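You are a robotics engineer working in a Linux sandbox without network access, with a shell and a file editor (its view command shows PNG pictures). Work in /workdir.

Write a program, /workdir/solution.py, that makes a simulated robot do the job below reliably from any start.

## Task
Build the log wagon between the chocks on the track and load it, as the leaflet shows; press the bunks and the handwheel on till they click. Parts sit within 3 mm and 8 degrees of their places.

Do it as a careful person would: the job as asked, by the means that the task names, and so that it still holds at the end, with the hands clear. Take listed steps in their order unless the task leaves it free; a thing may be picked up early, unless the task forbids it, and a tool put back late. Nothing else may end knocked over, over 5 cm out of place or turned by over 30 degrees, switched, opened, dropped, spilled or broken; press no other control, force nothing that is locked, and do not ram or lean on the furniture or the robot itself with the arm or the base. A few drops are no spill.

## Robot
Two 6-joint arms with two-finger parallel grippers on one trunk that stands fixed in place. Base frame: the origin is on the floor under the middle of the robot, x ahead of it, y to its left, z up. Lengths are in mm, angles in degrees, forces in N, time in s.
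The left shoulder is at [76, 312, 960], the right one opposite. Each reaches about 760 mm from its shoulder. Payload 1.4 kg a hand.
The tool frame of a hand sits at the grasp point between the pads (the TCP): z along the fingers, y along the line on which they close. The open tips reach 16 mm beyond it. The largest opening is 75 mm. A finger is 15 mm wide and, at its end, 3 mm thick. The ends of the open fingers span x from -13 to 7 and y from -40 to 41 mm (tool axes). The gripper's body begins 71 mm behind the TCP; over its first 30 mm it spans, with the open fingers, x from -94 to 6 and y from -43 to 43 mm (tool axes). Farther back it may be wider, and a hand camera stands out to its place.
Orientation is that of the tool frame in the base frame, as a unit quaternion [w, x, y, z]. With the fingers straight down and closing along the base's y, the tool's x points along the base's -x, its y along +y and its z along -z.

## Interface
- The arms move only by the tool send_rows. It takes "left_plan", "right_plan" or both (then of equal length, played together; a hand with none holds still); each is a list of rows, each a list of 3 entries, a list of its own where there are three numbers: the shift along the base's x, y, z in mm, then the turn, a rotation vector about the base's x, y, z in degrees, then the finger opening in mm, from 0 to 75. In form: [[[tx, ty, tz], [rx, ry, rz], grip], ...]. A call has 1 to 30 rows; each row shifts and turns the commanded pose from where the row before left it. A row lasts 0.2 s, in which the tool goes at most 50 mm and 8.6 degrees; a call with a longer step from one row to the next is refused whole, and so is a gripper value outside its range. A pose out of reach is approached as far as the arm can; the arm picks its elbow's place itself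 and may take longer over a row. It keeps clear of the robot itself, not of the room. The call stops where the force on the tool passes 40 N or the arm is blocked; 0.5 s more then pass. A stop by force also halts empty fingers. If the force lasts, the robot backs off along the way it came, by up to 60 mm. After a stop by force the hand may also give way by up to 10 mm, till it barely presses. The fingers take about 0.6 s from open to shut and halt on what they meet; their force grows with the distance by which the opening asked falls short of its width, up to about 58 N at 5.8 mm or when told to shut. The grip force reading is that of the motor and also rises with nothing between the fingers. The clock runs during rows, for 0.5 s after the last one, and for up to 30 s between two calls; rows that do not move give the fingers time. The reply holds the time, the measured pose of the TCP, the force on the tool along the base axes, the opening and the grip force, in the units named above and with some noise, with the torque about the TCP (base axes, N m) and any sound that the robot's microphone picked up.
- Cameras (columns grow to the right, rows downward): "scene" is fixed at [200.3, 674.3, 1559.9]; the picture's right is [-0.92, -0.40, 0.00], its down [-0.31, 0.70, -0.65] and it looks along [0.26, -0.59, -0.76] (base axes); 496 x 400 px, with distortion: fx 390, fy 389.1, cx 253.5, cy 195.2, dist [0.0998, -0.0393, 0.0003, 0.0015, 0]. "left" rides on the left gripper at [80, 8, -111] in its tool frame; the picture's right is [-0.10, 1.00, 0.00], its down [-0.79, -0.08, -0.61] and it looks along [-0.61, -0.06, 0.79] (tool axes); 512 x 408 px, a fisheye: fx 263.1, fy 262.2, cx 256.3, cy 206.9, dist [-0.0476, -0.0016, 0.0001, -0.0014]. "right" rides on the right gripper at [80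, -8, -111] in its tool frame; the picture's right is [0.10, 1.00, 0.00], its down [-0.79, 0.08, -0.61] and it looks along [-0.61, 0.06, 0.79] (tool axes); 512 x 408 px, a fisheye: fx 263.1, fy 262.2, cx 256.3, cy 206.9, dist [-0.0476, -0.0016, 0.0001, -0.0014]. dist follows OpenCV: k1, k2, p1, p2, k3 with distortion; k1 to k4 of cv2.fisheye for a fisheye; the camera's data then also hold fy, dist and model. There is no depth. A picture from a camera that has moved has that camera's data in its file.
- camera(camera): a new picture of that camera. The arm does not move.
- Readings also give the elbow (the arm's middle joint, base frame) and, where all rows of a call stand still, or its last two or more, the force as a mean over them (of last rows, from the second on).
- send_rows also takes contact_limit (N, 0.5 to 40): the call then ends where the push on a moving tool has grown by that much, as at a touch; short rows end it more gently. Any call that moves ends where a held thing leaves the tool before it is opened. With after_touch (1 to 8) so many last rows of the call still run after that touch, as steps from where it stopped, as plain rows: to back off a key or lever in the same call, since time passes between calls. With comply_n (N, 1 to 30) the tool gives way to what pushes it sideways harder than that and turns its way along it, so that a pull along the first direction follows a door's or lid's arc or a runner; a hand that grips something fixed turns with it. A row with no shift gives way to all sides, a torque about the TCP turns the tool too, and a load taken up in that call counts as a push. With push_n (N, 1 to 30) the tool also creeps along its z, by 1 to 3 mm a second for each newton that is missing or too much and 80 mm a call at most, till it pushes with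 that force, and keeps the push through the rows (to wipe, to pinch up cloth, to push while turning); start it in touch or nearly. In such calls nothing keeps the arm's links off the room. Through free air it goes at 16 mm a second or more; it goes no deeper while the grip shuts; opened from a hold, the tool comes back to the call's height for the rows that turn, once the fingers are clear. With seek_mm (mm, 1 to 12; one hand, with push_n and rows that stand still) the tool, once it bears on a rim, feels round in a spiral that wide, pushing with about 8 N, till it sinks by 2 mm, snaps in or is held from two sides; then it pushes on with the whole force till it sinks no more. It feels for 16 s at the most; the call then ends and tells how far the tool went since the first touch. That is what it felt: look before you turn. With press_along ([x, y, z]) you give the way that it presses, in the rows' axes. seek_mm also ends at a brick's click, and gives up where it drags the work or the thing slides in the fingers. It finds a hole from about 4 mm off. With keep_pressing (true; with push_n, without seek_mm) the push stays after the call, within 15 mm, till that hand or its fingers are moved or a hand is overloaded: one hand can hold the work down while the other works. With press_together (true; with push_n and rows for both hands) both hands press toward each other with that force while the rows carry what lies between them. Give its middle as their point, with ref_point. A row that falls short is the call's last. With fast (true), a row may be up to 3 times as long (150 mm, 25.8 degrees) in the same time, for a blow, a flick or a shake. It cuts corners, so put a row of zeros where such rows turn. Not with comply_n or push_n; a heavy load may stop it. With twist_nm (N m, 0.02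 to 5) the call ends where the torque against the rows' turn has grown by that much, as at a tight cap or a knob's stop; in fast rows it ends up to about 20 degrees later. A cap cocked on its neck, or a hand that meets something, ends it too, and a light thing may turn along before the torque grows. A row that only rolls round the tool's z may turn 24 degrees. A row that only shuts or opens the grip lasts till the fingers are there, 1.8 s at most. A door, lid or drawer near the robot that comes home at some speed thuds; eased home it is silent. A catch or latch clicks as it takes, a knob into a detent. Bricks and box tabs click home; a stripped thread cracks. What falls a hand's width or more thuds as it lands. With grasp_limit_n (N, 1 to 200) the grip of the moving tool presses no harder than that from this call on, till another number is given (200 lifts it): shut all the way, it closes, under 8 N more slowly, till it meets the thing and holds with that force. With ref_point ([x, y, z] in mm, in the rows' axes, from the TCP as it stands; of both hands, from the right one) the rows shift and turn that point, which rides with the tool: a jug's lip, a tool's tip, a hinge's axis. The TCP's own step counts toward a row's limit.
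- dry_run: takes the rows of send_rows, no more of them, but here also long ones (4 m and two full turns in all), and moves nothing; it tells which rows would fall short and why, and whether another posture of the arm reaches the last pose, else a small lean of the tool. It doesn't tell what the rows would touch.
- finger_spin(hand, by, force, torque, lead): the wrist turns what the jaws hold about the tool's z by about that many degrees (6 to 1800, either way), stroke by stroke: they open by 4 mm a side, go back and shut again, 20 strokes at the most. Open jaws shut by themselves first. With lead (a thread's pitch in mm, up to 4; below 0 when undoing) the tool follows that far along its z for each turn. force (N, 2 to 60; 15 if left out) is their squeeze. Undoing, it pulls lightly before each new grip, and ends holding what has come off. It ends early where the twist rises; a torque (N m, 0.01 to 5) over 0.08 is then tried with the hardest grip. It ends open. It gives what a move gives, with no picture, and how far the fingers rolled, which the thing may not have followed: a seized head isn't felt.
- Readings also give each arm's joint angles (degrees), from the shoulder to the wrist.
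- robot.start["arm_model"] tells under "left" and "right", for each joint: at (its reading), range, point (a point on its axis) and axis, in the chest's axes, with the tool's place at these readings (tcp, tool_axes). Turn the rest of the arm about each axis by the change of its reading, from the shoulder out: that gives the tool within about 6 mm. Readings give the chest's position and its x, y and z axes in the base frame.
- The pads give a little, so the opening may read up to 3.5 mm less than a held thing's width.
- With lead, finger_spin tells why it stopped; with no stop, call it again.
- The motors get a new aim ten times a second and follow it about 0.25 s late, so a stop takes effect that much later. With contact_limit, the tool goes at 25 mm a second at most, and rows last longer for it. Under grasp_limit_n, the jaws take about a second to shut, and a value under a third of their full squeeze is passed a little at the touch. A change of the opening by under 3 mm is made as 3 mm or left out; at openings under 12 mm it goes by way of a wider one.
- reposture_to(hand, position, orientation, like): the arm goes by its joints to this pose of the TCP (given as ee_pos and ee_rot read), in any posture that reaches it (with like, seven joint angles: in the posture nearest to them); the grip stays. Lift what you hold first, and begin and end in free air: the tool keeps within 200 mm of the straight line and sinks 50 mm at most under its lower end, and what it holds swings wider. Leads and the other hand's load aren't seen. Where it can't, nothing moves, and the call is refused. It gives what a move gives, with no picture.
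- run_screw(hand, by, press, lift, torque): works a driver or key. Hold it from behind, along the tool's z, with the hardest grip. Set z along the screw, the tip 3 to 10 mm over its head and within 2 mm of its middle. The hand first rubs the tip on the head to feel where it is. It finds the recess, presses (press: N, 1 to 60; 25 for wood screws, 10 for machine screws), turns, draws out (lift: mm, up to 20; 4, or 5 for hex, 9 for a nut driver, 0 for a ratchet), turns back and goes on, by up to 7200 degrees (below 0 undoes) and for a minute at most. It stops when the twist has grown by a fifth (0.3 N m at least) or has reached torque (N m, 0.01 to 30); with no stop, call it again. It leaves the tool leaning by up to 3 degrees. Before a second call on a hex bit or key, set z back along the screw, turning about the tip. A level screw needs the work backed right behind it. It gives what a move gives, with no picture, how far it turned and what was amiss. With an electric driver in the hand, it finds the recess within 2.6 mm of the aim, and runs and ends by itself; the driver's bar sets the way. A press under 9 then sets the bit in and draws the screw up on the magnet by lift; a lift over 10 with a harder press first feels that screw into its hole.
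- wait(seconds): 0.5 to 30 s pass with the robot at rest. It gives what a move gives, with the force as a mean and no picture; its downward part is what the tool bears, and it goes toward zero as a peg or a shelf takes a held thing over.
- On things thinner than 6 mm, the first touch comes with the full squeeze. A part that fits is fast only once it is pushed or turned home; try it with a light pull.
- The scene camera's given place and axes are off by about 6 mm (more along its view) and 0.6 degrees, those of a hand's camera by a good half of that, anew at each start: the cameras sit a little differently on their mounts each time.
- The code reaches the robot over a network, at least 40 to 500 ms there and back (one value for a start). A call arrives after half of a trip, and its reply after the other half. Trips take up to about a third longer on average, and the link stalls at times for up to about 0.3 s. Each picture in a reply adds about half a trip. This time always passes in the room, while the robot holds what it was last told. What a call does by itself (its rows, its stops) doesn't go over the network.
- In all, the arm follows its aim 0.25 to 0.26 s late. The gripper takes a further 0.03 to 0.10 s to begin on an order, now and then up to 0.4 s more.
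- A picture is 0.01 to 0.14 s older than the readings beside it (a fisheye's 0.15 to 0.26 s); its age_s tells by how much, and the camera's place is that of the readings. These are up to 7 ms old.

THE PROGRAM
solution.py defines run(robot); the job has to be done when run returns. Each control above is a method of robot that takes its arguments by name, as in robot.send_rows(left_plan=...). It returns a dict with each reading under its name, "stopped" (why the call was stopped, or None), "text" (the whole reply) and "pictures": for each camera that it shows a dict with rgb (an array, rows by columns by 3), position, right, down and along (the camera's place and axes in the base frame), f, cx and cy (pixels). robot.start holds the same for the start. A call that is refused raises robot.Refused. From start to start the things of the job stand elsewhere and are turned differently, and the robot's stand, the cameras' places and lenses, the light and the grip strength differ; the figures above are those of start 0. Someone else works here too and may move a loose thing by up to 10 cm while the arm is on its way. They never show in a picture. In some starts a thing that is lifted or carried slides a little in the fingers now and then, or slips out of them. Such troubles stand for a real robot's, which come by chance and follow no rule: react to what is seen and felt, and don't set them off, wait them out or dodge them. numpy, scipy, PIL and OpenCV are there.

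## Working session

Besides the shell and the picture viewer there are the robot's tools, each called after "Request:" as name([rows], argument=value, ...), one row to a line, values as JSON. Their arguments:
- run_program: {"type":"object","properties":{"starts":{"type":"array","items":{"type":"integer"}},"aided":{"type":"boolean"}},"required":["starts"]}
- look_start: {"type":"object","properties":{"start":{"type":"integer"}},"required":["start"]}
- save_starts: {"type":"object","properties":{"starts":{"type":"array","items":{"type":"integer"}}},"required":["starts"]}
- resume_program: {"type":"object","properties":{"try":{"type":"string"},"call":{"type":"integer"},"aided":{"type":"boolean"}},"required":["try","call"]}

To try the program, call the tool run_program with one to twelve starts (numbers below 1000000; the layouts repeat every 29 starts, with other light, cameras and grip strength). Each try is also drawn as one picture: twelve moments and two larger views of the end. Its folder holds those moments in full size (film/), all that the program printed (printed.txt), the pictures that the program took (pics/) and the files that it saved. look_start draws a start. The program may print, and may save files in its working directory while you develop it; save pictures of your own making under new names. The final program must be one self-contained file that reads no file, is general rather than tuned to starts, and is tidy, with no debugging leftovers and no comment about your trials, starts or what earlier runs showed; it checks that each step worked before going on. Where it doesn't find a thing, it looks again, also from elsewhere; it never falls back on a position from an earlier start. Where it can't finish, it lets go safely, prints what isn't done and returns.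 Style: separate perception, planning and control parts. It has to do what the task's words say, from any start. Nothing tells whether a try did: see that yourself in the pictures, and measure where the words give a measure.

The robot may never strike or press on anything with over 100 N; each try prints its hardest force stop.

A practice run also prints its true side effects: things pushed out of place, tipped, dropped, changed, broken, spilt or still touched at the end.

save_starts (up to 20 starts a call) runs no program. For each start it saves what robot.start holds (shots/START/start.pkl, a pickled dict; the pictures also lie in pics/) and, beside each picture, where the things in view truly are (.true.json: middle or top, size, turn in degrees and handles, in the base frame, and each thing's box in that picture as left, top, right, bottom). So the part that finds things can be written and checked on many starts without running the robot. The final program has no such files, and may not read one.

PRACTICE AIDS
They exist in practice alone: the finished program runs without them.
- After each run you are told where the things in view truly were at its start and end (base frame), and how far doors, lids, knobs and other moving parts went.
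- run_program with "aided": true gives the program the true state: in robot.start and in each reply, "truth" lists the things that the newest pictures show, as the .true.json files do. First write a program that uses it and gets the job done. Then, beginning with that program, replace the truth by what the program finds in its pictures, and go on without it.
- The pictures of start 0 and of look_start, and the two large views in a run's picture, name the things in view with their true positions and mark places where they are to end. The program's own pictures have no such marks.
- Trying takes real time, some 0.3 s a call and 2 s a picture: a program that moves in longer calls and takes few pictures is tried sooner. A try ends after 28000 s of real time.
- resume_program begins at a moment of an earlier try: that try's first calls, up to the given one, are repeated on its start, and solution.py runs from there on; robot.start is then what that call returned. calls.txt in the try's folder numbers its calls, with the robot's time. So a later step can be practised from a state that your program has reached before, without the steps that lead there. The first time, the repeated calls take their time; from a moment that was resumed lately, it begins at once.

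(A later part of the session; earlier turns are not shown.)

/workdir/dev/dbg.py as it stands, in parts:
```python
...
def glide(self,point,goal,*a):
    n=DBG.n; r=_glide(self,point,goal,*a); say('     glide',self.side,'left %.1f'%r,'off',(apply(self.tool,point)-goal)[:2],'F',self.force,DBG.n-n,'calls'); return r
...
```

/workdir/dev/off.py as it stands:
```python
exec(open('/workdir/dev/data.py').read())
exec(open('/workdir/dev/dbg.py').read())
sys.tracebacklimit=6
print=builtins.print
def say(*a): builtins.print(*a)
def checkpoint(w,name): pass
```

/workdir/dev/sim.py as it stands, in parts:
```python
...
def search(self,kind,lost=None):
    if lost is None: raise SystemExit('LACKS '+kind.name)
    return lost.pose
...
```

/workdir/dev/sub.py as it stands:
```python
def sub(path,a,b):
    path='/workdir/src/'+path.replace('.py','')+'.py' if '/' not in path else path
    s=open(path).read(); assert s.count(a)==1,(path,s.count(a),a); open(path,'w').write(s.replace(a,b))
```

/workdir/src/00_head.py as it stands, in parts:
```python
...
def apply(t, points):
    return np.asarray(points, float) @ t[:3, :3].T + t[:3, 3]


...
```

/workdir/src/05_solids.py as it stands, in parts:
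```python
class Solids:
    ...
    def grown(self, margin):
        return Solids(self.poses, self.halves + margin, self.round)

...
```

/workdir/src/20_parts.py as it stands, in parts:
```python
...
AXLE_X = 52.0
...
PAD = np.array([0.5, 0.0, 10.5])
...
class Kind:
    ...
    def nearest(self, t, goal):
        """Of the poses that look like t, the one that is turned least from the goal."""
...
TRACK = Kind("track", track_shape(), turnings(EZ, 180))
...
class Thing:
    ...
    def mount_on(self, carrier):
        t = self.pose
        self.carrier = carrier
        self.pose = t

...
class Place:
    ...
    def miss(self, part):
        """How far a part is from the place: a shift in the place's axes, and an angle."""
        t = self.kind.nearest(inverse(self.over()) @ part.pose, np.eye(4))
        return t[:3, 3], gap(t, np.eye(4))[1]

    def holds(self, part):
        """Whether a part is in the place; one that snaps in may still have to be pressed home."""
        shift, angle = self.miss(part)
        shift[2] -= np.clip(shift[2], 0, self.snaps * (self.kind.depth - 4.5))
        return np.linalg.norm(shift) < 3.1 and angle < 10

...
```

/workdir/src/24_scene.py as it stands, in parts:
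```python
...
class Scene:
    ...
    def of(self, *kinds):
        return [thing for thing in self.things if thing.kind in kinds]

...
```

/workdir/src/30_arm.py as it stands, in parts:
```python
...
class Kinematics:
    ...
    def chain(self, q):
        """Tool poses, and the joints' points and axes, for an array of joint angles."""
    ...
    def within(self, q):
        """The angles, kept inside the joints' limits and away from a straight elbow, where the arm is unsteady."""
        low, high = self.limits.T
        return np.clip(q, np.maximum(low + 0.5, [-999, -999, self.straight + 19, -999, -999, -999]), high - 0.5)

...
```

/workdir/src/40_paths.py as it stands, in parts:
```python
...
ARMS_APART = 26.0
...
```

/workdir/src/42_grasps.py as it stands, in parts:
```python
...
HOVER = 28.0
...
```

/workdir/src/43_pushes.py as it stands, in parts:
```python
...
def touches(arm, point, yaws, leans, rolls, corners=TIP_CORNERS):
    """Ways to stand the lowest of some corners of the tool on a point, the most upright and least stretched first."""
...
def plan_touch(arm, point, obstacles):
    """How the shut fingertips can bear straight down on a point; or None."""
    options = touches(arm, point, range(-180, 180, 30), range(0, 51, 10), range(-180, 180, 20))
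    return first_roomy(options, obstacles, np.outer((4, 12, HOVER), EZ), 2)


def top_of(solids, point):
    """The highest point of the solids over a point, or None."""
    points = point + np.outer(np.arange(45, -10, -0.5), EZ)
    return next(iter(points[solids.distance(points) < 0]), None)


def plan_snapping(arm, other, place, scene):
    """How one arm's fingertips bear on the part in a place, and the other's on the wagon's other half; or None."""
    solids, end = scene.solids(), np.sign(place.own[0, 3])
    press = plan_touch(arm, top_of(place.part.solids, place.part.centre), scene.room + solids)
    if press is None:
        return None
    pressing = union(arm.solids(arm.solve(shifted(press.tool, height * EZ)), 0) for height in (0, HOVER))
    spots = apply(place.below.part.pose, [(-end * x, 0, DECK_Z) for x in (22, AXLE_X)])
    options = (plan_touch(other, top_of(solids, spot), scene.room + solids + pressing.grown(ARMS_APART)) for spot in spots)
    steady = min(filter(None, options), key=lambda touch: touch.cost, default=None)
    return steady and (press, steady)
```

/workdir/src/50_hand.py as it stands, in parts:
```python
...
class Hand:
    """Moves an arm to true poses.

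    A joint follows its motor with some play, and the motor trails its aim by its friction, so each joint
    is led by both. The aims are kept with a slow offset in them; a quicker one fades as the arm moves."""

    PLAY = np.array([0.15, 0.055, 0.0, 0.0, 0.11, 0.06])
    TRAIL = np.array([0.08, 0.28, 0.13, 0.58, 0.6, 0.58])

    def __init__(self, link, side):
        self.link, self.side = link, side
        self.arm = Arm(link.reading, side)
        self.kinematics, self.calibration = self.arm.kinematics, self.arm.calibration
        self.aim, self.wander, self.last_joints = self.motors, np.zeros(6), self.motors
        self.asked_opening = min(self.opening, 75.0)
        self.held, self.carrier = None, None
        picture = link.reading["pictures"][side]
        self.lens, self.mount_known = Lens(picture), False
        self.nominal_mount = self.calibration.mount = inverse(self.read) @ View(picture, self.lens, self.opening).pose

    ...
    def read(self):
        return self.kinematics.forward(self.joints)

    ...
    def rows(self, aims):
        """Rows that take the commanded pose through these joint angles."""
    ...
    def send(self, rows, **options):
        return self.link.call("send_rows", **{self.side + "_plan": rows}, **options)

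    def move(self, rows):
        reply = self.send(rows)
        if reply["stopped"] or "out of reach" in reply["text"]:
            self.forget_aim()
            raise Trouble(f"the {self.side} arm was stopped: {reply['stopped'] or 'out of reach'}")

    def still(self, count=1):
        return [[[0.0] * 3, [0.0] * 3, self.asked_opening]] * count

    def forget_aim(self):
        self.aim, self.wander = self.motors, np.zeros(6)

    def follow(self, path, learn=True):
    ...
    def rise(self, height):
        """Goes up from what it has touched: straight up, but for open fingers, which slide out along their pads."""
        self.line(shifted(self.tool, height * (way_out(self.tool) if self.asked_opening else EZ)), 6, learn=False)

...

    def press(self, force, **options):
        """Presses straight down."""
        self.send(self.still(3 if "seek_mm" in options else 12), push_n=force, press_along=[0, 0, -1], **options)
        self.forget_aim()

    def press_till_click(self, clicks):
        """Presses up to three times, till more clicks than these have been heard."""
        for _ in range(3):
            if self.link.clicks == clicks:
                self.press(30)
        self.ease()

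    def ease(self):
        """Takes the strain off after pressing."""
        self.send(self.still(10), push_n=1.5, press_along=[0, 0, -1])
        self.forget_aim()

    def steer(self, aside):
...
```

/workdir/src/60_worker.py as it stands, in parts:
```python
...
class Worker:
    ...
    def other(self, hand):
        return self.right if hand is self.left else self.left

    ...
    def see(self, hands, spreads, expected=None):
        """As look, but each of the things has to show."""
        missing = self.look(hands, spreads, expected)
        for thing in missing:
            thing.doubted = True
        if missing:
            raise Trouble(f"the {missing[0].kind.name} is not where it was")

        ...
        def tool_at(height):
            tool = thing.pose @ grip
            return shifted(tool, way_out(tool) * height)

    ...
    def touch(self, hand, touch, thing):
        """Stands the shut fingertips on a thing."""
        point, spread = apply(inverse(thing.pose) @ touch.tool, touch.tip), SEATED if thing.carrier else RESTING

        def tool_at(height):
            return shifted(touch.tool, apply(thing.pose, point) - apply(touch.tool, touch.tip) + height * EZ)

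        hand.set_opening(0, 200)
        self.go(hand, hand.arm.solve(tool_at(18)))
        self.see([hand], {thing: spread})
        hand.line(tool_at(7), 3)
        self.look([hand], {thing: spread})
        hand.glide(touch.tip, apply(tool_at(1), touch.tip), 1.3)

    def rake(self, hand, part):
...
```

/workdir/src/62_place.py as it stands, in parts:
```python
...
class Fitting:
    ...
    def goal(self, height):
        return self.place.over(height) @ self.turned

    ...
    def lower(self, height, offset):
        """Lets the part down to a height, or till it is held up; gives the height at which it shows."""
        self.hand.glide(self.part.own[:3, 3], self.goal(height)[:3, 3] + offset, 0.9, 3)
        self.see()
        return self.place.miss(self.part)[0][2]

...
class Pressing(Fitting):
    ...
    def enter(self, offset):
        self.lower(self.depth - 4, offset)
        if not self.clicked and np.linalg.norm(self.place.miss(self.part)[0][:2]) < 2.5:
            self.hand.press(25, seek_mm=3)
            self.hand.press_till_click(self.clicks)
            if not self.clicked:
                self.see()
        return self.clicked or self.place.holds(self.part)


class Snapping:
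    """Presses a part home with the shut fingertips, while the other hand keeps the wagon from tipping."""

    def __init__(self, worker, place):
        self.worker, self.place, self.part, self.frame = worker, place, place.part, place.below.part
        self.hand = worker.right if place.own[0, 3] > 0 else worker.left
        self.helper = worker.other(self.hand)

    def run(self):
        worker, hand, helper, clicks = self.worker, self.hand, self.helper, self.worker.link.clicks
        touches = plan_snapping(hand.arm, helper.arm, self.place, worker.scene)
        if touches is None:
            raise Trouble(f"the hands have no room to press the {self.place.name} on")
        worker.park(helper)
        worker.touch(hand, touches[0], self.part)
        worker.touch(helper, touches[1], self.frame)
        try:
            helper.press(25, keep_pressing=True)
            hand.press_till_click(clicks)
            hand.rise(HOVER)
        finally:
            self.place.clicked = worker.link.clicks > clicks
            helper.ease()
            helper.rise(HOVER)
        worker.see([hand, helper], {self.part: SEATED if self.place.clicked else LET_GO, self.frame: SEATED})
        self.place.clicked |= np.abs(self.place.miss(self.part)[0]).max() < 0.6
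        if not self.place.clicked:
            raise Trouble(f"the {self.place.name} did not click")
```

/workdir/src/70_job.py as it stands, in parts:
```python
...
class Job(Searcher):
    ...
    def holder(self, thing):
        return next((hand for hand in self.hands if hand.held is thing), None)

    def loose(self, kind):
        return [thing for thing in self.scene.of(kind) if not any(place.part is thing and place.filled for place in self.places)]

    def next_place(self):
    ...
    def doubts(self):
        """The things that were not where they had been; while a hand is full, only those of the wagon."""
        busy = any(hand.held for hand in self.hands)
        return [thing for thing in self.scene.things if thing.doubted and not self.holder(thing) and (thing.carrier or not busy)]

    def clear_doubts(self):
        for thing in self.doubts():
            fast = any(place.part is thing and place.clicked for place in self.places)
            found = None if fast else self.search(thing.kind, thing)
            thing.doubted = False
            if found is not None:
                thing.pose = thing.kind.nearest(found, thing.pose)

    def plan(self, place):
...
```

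```bash
cd /workdir && grep REP runs/051_start24/log.txt | cut -c1-260 | head -45; ls runs/049_start24/*.pkl | tail -8
```

```text
[478 0s] REP [-23.82  63.35  65.82  10.81  90.     0.01]
[491 1s] REP touch F [-2.  -1.8  3.2] T [-0.01  0.03  0.04] aim-q [-0.02  0.32  0.51 -0.69  0.19 -0.35] q-q0 [0. 0. 0. 0. 0. 0.] true tip [620.56 548.08 742.37] 0.94
[493 1s] REP f4 F [-6.5 -2.2  9.6] T [ 0.03 -0.1   0.  ] aim-q [-0.03  0.74  0.41  1.91  0.09 -0.43] q-q0 [ 0.02  0.02  0.36 -0.37  0.04  0.12] true tip [620.56 548.07 742.34] 0.94
[495 1s] REP f8 F [-0.5 -0.9 14.7] T [-0.03 -0.11  0.  ] aim-q [-0.14  1.24  0.21  4.53 -0.03 -0.47] q-q0 [ 0.13 -0.04  0.82 -0.77  0.11  0.21] true tip [620.53 548.02 742.33] 0.94
[497 1s] REP f12 F [-2.5 -2.  18.4] T [ 0.02 -0.13 -0.02] aim-q [-0.03  1.51  0.68  6.2   0.06 -0.46] q-q0 [ 0.02  0.12  0.61 -0.21 -0.03  0.24] true tip [620.55 547.99 742.31] 0.95
[499 1s] REP f16 F [-3.  -1.2 23. ] T [ 0.06 -0.18  0.02] aim-q [-0.06  1.74  1.    7.92  0.04 -0.53] q-q0 [ 0.04  0.34  0.55  0.3  -0.07  0.36] true tip [620.53 547.99 742.3 ] 0.95
[501 1s] REP f20 F [-2.6 -1.5 25.2] T [ 0.04 -0.22  0.05] aim-q [-0.05  2.03  1.38  9.69 -0.01 -0.46] q-q0 [ 0.04  0.49  0.42  0.76 -0.08  0.33] true tip [613.64 545.05 732.96] 0.00
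[503 1s] REP f24 F [ 0.1  0.2 24.8] T [ 0.05 -0.26 -0.05] aim-q [-0.02  2.19  1.24 12.08  0.07 -0.4 ] q-q0 [ 0.01  0.76  0.82  0.59 -0.2   0.32] true tip [611.25 543.44 728.18] 0.00
[505 1s] REP f20 F [-4.6 -2.1 24.6] T [ 0.07 -0.29 -0.01] aim-q [-0.07  2.08  1.22  9.81  0.02 -0.36] q-q0 [ 0.05  0.43  0.59  0.64 -0.1   0.24] true tip [613.23 544.29 731.99] 0.00
[507 1s] REP f16 F [-3.4 -1.4 20.8] T [ 0.03 -0.17 -0.04] aim-q [-0.1   1.8   0.91  7.98 -0.06 -0.42] q-q0 [0.09 0.28 0.63 0.24 0.03 0.25] true tip [620.54 547.98 742.29] 0.94
[509 1s] REP f12 F [-5.4 -2.5 17.9] T [ 0.03 -0.15 -0.03] aim-q [-0.06  1.29  1.23  5.66 -0.02 -0.47] q-q0 [0.05 0.34 0.06 0.33 0.04 0.25] true tip [620.55 547.97 742.29] 0.95
[511 1s] REP f8 F [-3.8 -1.5 13.8] T [ 0.05 -0.13  0.  ] aim-q [-0.1   1.08  0.69  3.94  0.06 -0.43] q-q0 [ 0.08  0.11  0.34 -0.17  0.03  0.17] true tip [620.56 547.99 742.31] 0.95
[513 1s] REP f4 F [-7.  -3.4  7.9] T [-0.03 -0.07  0.01] aim-q [-0.11  0.63  0.7   1.62  0.02 -0.48] q-q0 [ 0.09  0.12  0.07 -0.08  0.12  0.17] true tip [620.57 548.01 742.32] 0.95
[515 1s] REP f0 F [-1.2 -1.2  7.1] T [-0.06 -0.01 -0.03] aim-q [-0.12  0.45  0.05 -0.08  0.11 -0.33] q-q0 [ 0.11 -0.13  0.46 -0.61  0.09 -0.02] true tip [620.57 547.97 742.33] 0.95
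[516 2s] REP [-17.45  72.21  47.13  28.54 104.75 -27.9 ]
[528 2s] REP touch F [ 0.8 -0.2  1.5] T [-0.07  0.01  0.02] aim-q [ 0.04  0.53 -0.38  0.67  0.61 -0.22] q-q0 [0. 0. 0. 0. 0. 0.] true tip [621.25 548.31 743.32] 0.95
[530 2s] REP f4 F [1.4 0.6 7. ] T [ 0.01 -0.04 -0.01] aim-q [-0.09  0.54  0.12  2.33 -1.49  0.32] q-q0 [ 0.13  0.42 -0.26 -0.07  0.86 -0.1 ] true tip [621.25 548.26 742.68] 0.96
[532 2s] REP f8 F [-0.9 -1.   8.6] T [0.06 0.   0.03] aim-q [-0.13  0.69  0.78  3.46 -2.61  0.74] q-q0 [ 0.17  0.72 -0.67  0.38  0.74 -0.08] true tip [621.27 548.26 742.68] 0.95
[534 2s] REP f12 F [ 0.8 -0.3 15. ] T [ 0.05 -0.05 -0.01] aim-q [-0.17  1.14  0.74  5.14 -3.81  1.11] q-q0 [ 0.21  0.7  -0.39  0.28  0.72 -0.01] true tip [621.27 548.25 742.63] 0.96
[536 2s] REP f16 F [-0.4 -0.4 18.3] T [ 0.05 -0.1  -0.01] aim-q [-0.1   1.42  1.1   6.21 -4.99  1.5 ] q-q0 [ 0.14  0.86 -0.5   0.79  0.66  0.04] true tip [621.27 548.25 742.6 ] 0.95
[538 2s] REP f20 F [-0.2 -1.2 20.7] T [ 0.19 -0.12  0.04] aim-q [-0.06  1.67  1.43  7.43 -6.05  1.86] q-q0 [ 0.1   1.06 -0.58  1.16  0.49  0.12] true tip [614.97 546.57 734.65] 0.00
[540 2s] REP f24 F [ 0.5 -1.1 25.7] T [ 0.22 -0.15  0.1 ] aim-q [-0.05  2.29  0.85  9.52 -7.2   2.38] q-q0 [0.09 0.87 0.25 0.66 0.4  0.03] true tip [613.21 545.77 731.39] 0.00
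[542 2s] REP f20 F [-1.7 -1.4 22.1] T [ 0.22 -0.13  0.07] aim-q [-0.05  1.89  0.8   7.89 -6.14  1.9 ] q-q0 [0.09 0.83 0.05 0.7  0.58 0.08] true tip [614.16 546.1  732.85] 0.00
[544 2s] REP f16 F [ 0.4 -0.5 19.7] T [ 0.1  -0.12  0.02] aim-q [-0.07  1.64  0.63  6.59 -4.9   1.64] q-q0 [ 0.12  0.64 -0.03  0.42  0.57 -0.1 ] true tip [621.15 548.17 742.73] 0.90
[546 2s] REP f12 F [-4.3 -2.4 15. ] T [ 0.09 -0.12  0.01] aim-q [-0.06  1.13  0.73  5.2  -3.76  1.21] q-q0 [ 0.1   0.72 -0.37  0.22  0.66 -0.11] true tip [621.26 548.21 742.66] 0.95
[548 2s] REP f8 F [ 2.9 -0.9 12.1] T [ 0.05 -0.04  0.01] aim-q [-0.05  0.63  0.91  3.3  -2.62  0.81] q-q0 [ 0.09  0.77 -0.8   0.54  0.75 -0.16] true tip [621.26 548.24 742.68] 0.96
[550 3s] REP f4 F [ 1.  -1.6  6.2] T [ 0.08 -0.03  0.02] aim-q [-0.    0.29  0.66  1.89 -1.36  0.45] q-q0 [ 0.05  0.68 -0.79  0.37  0.73 -0.23] true tip [621.27 548.24 742.7 ] 0.96
[552 3s] REP f0 F [2.3 0.3 3.4] T [ 0.   -0.02 -0.01] aim-q [-0.03  0.38 -0.51  1.12 -0.47  0.03] q-q0 [ 0.08  0.15  0.13 -0.45  1.08 -0.25] true tip [621.28 548.25 742.69] 0.95
[553 3s] REP [ -9.64  65.07  59.48  24.78 107.77 -22.75]
[569 3s] REP touch F [-5.5 -1.5  5.2] T [-0.03 -0.01 -0.05] aim-q [-0.02  0.46  0.06  0.21 -0.21  0.46] q-q0 [0. 0. 0. 0. 0. 0.] true tip [621.   470.57 750.72] 0.95
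[571 3s] REP f4 F [-3.  -0.1  8.3] T [ 0.02  0.02 -0.04] aim-q [ 0.04  0.49  0.91  1.15 -1.58  0.7 ] q-q0 [-0.07  0.39 -0.62  0.5   0.    0.22] true tip [621.49 470.82 750.69] 0.94
[573 3s] REP f8 F [ 0.8 -1.  15.2] T [ 0.03 -0.06 -0.01] aim-q [ 0.02  1.    0.5   3.24 -3.3   1.11] q-q0 [-0.04  0.3   0.03 -0.16  0.35  0.26] true tip [621.46 470.78 750.58] 0.93
[575 3s] REP f12 F [-0.4 -1.1 18. ] T [ 0.06 -0.11 -0.01] aim-q [-0.05  1.45  0.39  4.98 -4.68  1.62] q-q0 [ 0.03  0.26  0.37 -0.46  0.35  0.2 ] true tip [621.48 470.8  750.55] 0.93
[577 4s] REP f16 F [-1.7 -1.  21.5] T [ 0.08 -0.1   0.02] aim-q [-0.07  1.46  1.18  5.46 -5.93  1.99] q-q0 [ 0.05  0.67 -0.19  0.49  0.24  0.29] true tip [621.4  470.75 750.58] 0.93
[579 4s] REP f20 F [-3.5 -0.7 24.1] T [ 0.18 -0.15  0.01] aim-q [ 0.    1.81  1.15  6.83 -7.3   2.31] q-q0 [-0.03  0.73  0.07  0.56  0.23  0.42] true tip [614.91 470.08 741.97] 0.00
[581 4s] REP f24 F [ 0.7  0.5 25.9] T [ 0.22 -0.18  0.03] aim-q [-0.02  1.92  1.47  7.96 -8.55  2.84] q-q0 [-0.    1.04 -0.01  0.86  0.11  0.34] true tip [612.84 470.7  738.02] 0.00
[583 4s] REP f20 F [-2.6 -1.5 24.3] T [ 0.17 -0.16  0.02] aim-q [ 0.01  1.68  1.45  6.51 -7.18  2.37] q-q0 [-0.03  0.87 -0.22  0.88  0.11  0.36] true tip [614.45 469.79 740.92] 0.00
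[585 4s] REP f16 F [-2.8 -0.6 22. ] T [ 0.08 -0.17  0.  ] aim-q [-0.01  1.42  1.4   5.3  -5.91  2.04] q-q0 [-0.01  0.71 -0.41  0.66  0.21  0.24] true tip [621.43 470.68 750.65] 0.93
[587 4s] REP f12 F [-4.2 -0.7 16.9] T [ 0.12 -0.08 -0.02] aim-q [-0.04  1.14  1.04  4.37 -4.65  1.57] q-q0 [ 0.02  0.57 -0.29  0.15  0.32  0.25] true tip [621.47 470.69 750.7 ] 0.95
[589 4s] REP f8 F [-0.4 -1.1 14.7] T [ 0.01 -0.04 -0.05] aim-q [-0.1   0.53  1.36  2.56 -3.68  1.04] q-q0 [ 0.08  0.76 -0.83  0.52  0.73  0.33] true tip [621.51 470.68 750.71] 0.93
[591 4s] REP f4 F [-5.5 -2.4  9.2] T [ 0.09 -0.02 -0.01] aim-q [-0.04  0.24  1.19  1.13 -2.35  0.71] q-q0 [ 0.01  0.64 -0.9   0.52  0.78  0.2 ] true tip [621.68 470.79 750.71] 0.94
[593 4s] REP f0 F [-3.7 -1.9  4.4] T [0.06 0.   0.  ] aim-q [-0.05 -0.02  0.82  0.1  -1.13  0.25] q-q0 [ 0.03  0.48 -0.77  0.12  0.92  0.21] true tip [621.94 470.94 751.04] 0.94
runs/049_start24/cp_0788.pkl
runs/049_start24/cp_0840.pkl
runs/049_start24/cp_0878.pkl
runs/049_start24/cp_0889.pkl
runs/049_start24/cp_0914.pkl
runs/049_start24/cp_0976.pkl
runs/049_start24/cp_0986.pkl
runs/049_start24/lens.pkl
```

```bash
cd /workdir && cp -r src dev/src_bak5 && cat > /tmp/e1.py <<'P'
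exec(open('/workdir/dev/sub.py').read())
sub('50_hand','''    is led by both. The aims are kept with a slow offset in them; a quicker one fades as the arm moves."""

    PLAY = np.array([0.15, 0.055, 0.0, 0.0, 0.11, 0.06])
    TRAIL = np.array([0.08, 0.28, 0.13, 0.58, 0.6, 0.58])
''','''    is led by both. The aims are kept with a slow offset in them; a quicker one fades as the arm moves.
    Under a load the motors give way, by so many degrees to the newton metre."""

    PLAY = np.array([0.15, 0.055, 0.0, 0.0, 0.11, 0.06])
    TRAIL = np.array([0.08, 0.28, 0.13, 0.58, 0.6, 0.58])
    GIVE = np.array([0.2, 0.19, 0.19, 4.9, 5.0, 5.0])
''')
sub('50_hand','''        self.aim, self.wander, self.last_joints = self.motors, np.zeros(6), self.motors
''','''        self.forget_aim()
        self.last_joints = self.motors
''')
sub('50_hand','''        self.aim, self.wander = self.motors, np.zeros(6)
''','''        self.aim, self.wander, self.strain = self.motors, np.zeros(6), np.zeros(6)
''')
sub('50_hand','''    def press(self, force, **options):
        """Presses straight down."""
        self.send(self.still(3 if "seek_mm" in options else 12), push_n=force, press_along=[0, 0, -1], **options)
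        self.forget_aim()

    def press_till_click(self, clicks):
        """Presses up to three times, till more clicks than these have been heard."""
        for _ in range(3):
            if self.link.clicks == clicks:
                self.press(30)
        self.ease()

    def ease(self):
        """Takes the strain off after pressing."""
        self.send(self.still(10), push_n=1.5, press_along=[0, 0, -1])
        self.forget_aim()
''','''    def bear(self, point, force):
        """Presses straight down with a point of the tool, by leading each joint as far as it gives under that force."""
        tool, points, axes = self.kinematics.chain(self.motors)
        strain = -force * self.GIVE * np.cross(axes, apply(tool, point) - points)[:, 2] / 1000
        count = 2 + int(np.abs(strain - self.strain).max() / 2)
        aims = self.kinematics.within(self.aim + np.linspace(0, strain - self.strain, count + 1)[1:])
        self.move(self.rows(aims) + self.still(2))
        self.aim, self.strain = aims[-1], self.strain + aims[-1] - self.aim

    def feel_in(self):
        """Feels round with what it holds till that sinks in, and takes the strain off again."""
        self.send(self.still(3), push_n=10, press_along=[0, 0, -1], seek_mm=3)
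        self.send(self.still(10), push_n=1.5, press_along=[0, 0, -1])
        self.forget_aim()
''')
sub('60_worker','''        hand.glide(touch.tip, apply(tool_at(1), touch.tip), 1.3)
''','''        hand.glide(touch.tip, apply(tool_at(0.5), touch.tip), 1.3)

    def press(self, hand, point, steadying=()):
        """Presses ever harder with a point of the tool till there is a click, and lets off again.

        Other hands, each with a point of its tool, steady the work meanwhile."""
        clicks, force = self.link.clicks, 0.0
        try:
            while self.link.clicks == clicks and force < 36 and np.linalg.norm(hand.force) < 34:
                force += np.clip((35 - np.linalg.norm(hand.force)) / 2, 2, 6)
                for helper, tip in steadying:
                    helper.bear(tip, 3 + 0.6 * force)
                hand.bear(point, force)
        finally:
            for presser, tip in ((hand, point), *steadying):
                presser.bear(tip, 0)
''')
sub('62_place','''        self.lower(self.depth - 4, offset)
        if not self.clicked and np.linalg.norm(self.place.miss(self.part)[0][:2]) < 2.5:
            self.hand.press(25, seek_mm=3)
            self.hand.press_till_click(self.clicks)
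            if not self.clicked:
                self.see()
        return self.clicked or self.place.holds(self.part)
''','''        self.lower(self.depth - 4, offset)
        if not self.entered and np.linalg.norm(self.place.miss(self.part)[0][:2]) < 2.5:
            self.hand.feel_in()
            self.see()
        if self.entered and not self.clicked:
            self.hand.glide(self.part.own[:3, 3], self.goal(1)[:3, 3], 0.9, 3)
        if self.entered and not self.clicked:
            self.worker.press(self.hand, PAD)
            if not self.clicked:
                self.see()
        return self.clicked or self.place.holds(self.part)

    @property
    def entered(self):
        return self.clicked or self.place.miss(self.part)[0][2] < self.depth - 2.5
''')
sub('62_place','''        try:
            helper.press(25, keep_pressing=True)
            hand.press_till_click(clicks)
            hand.rise(HOVER)
        finally:
            self.place.clicked = worker.link.clicks > clicks
            helper.ease()
            helper.rise(HOVER)
''','''        try:
            worker.press(hand, touches[0].tip, [(helper, touches[1].tip)])
        finally:
            self.place.clicked = worker.link.clicks > clicks
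        hand.rise(HOVER)
        helper.rise(HOVER)
''')
sub('43_pushes','''for x in (22, AXLE_X)])
    options = (plan_touch(other, top_of(solids, spot), scene.room + solids + pressing.grown(ARMS_APART)) for spot in spots)
    steady = min(filter(None, options), key=lambda touch: touch.cost, default=None)
''','''for x in (AXLE_X, 22)])
    options = (plan_touch(other, top_of(solids, spot), scene.room + solids + pressing.grown(ARMS_APART)) for spot in spots)
    steady = next(filter(None, options), None)
''')
sub('70_job','''        """The things that were not where they had been; while a hand is full, only those of the wagon."""
        busy = any(hand.held for hand in self.hands)
        return [thing for thing in self.scene.things if thing.doubted and not self.holder(thing) and (thing.carrier or not busy)]

    def clear_doubts(self):
        for thing in self.doubts():
            fast = any(place.part is thing and place.clicked for place in self.places)
            found = None if fast else self.search(thing.kind, thing)
            thing.doubted = False
            if found is not None:
                thing.pose = thing.kind.nearest(found, thing.pose)
''','''        """The things that were not where they had been, or seem to have left their places.

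        While a hand is full, only those of the wagon count."""
        busy = any(hand.held for hand in self.hands)
        return [thing for thing in self.scene.things if not self.holder(thing)
                and (thing.doubted and not busy or thing.carrier and (thing.doubted or not self.in_place(thing)))]

    def clear_doubts(self):
        """Finds the doubted things anew, and before them the track, which may have taken the wagon along."""
        doubts = self.doubts()
        for thing in self.scene.things:
            if thing in doubts or thing.kind is TRACK and any(other.carrier is thing for other in doubts):
                fast = any(place.part is thing and place.clicked for place in self.places)
                found = None if fast else self.search(thing.kind, thing)
                thing.doubted = False
                if found is not None:
                    thing.pose = thing.kind.nearest(found, thing.pose)
        for thing in doubts:
            if not self.in_place(thing):
                thing.mount_on(None)
''')
sub('70_job','''    def loose(self, kind):
        return [thing for thing in self.scene.of(kind) if not any(place.part is thing and place.filled for place in self.places)]
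''','''    def in_place(self, thing):
        return any(place.part is thing and place.filled for place in self.places)

    def loose(self, kind):
        return [thing for thing in self.scene.of(kind) if not self.in_place(thing)]
''')
P
python3 /tmp/e1.py; grep -n "press\|ease" dev/sim.py dev/dbg.py; grep -n "mount_on\|carrier" src/*.py | grep -v "^src/20_parts" | cut -c1-170
```

```text
dev/sim.py:21:def press(self,force,**o): self.link.clicks+= 'keep_pressing' not in o
dev/sim.py:22:Hand.press=press; Hand.ease=lambda s:None
dev/dbg.py:3:np.set_printoptions(precision=2, suppress=True, linewidth=200)
dev/dbg.py:83:traced(Hand,'ease',lambda s,r,*a:(s.side,s.force,s.tool[:3,3])); traced(Worker,'rake',lambda s,r,*a:('RAKED',a[1].centre,'r %.0f'%np.linalg.norm((a[1].centre-a[0].arm.base)[:2]))); traced(Worker,'let_go',lambda s,r,*a:(a[0].force,))
dev/dbg.py:84:traced(Hand,'press',lambda s,r,*a:(s.side,a,s.link.clicks,s.force)); traced(Worker,'take',lambda s,r,*a:('opening',a[0].opening))
src/15_fit.py:121:    priors tells for each thing how firmly it is held to its place on its carrier, which may be a view or
src/15_fit.py:135:            node = getattr(node, "carrier", None)
src/24_scene.py:95:        tool, first, screens = thing.carrier.tool, thing.pose, self.screens(thing)
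src/50_hand.py:45:        self.held, self.carrier = None, None
src/60_worker.py:41:                hand.held.carrier, hand.held.own = view, inverse(view.mount) @ hand.held.own
src/60_worker.py:55:                hand.held.carrier, hand.held.own = hand, view.mount @ hand.held.own
src/60_worker.py:112:        thing.mount_on(hand)
src/60_worker.py:118:    def let_go(self, hand, opening, carrier=None):
src/60_worker.py:119:        hand.held.mount_on(carrier)
src/60_worker.py:145:            part.mount_on(None)
src/60_worker.py:161:        point, spread = apply(inverse(thing.pose) @ touch.tool, touch.tip), SEATED if thing.carrier else RESTING
src/61_search.py:102:        self.scan(np.array([thing.centre[:2]] * 2), ((0, 68), (-60, 45), (60, 45)), 1 + bool(thing.carrier),
src/61_search.py:105:        if thing.carrier and views:
src/70_job.py:65:                    part.mount_on(place.below.part)
src/70_job.py:74:                and (thing.doubted and not busy or thing.carrier and (thing.doubted or not self.in_place(thing)))]
src/70_job.py:80:            if thing in doubts or thing.kind is TRACK and any(other.carrier is thing for other in doubts):
src/70_job.py:88:                thing.mount_on(None)
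```

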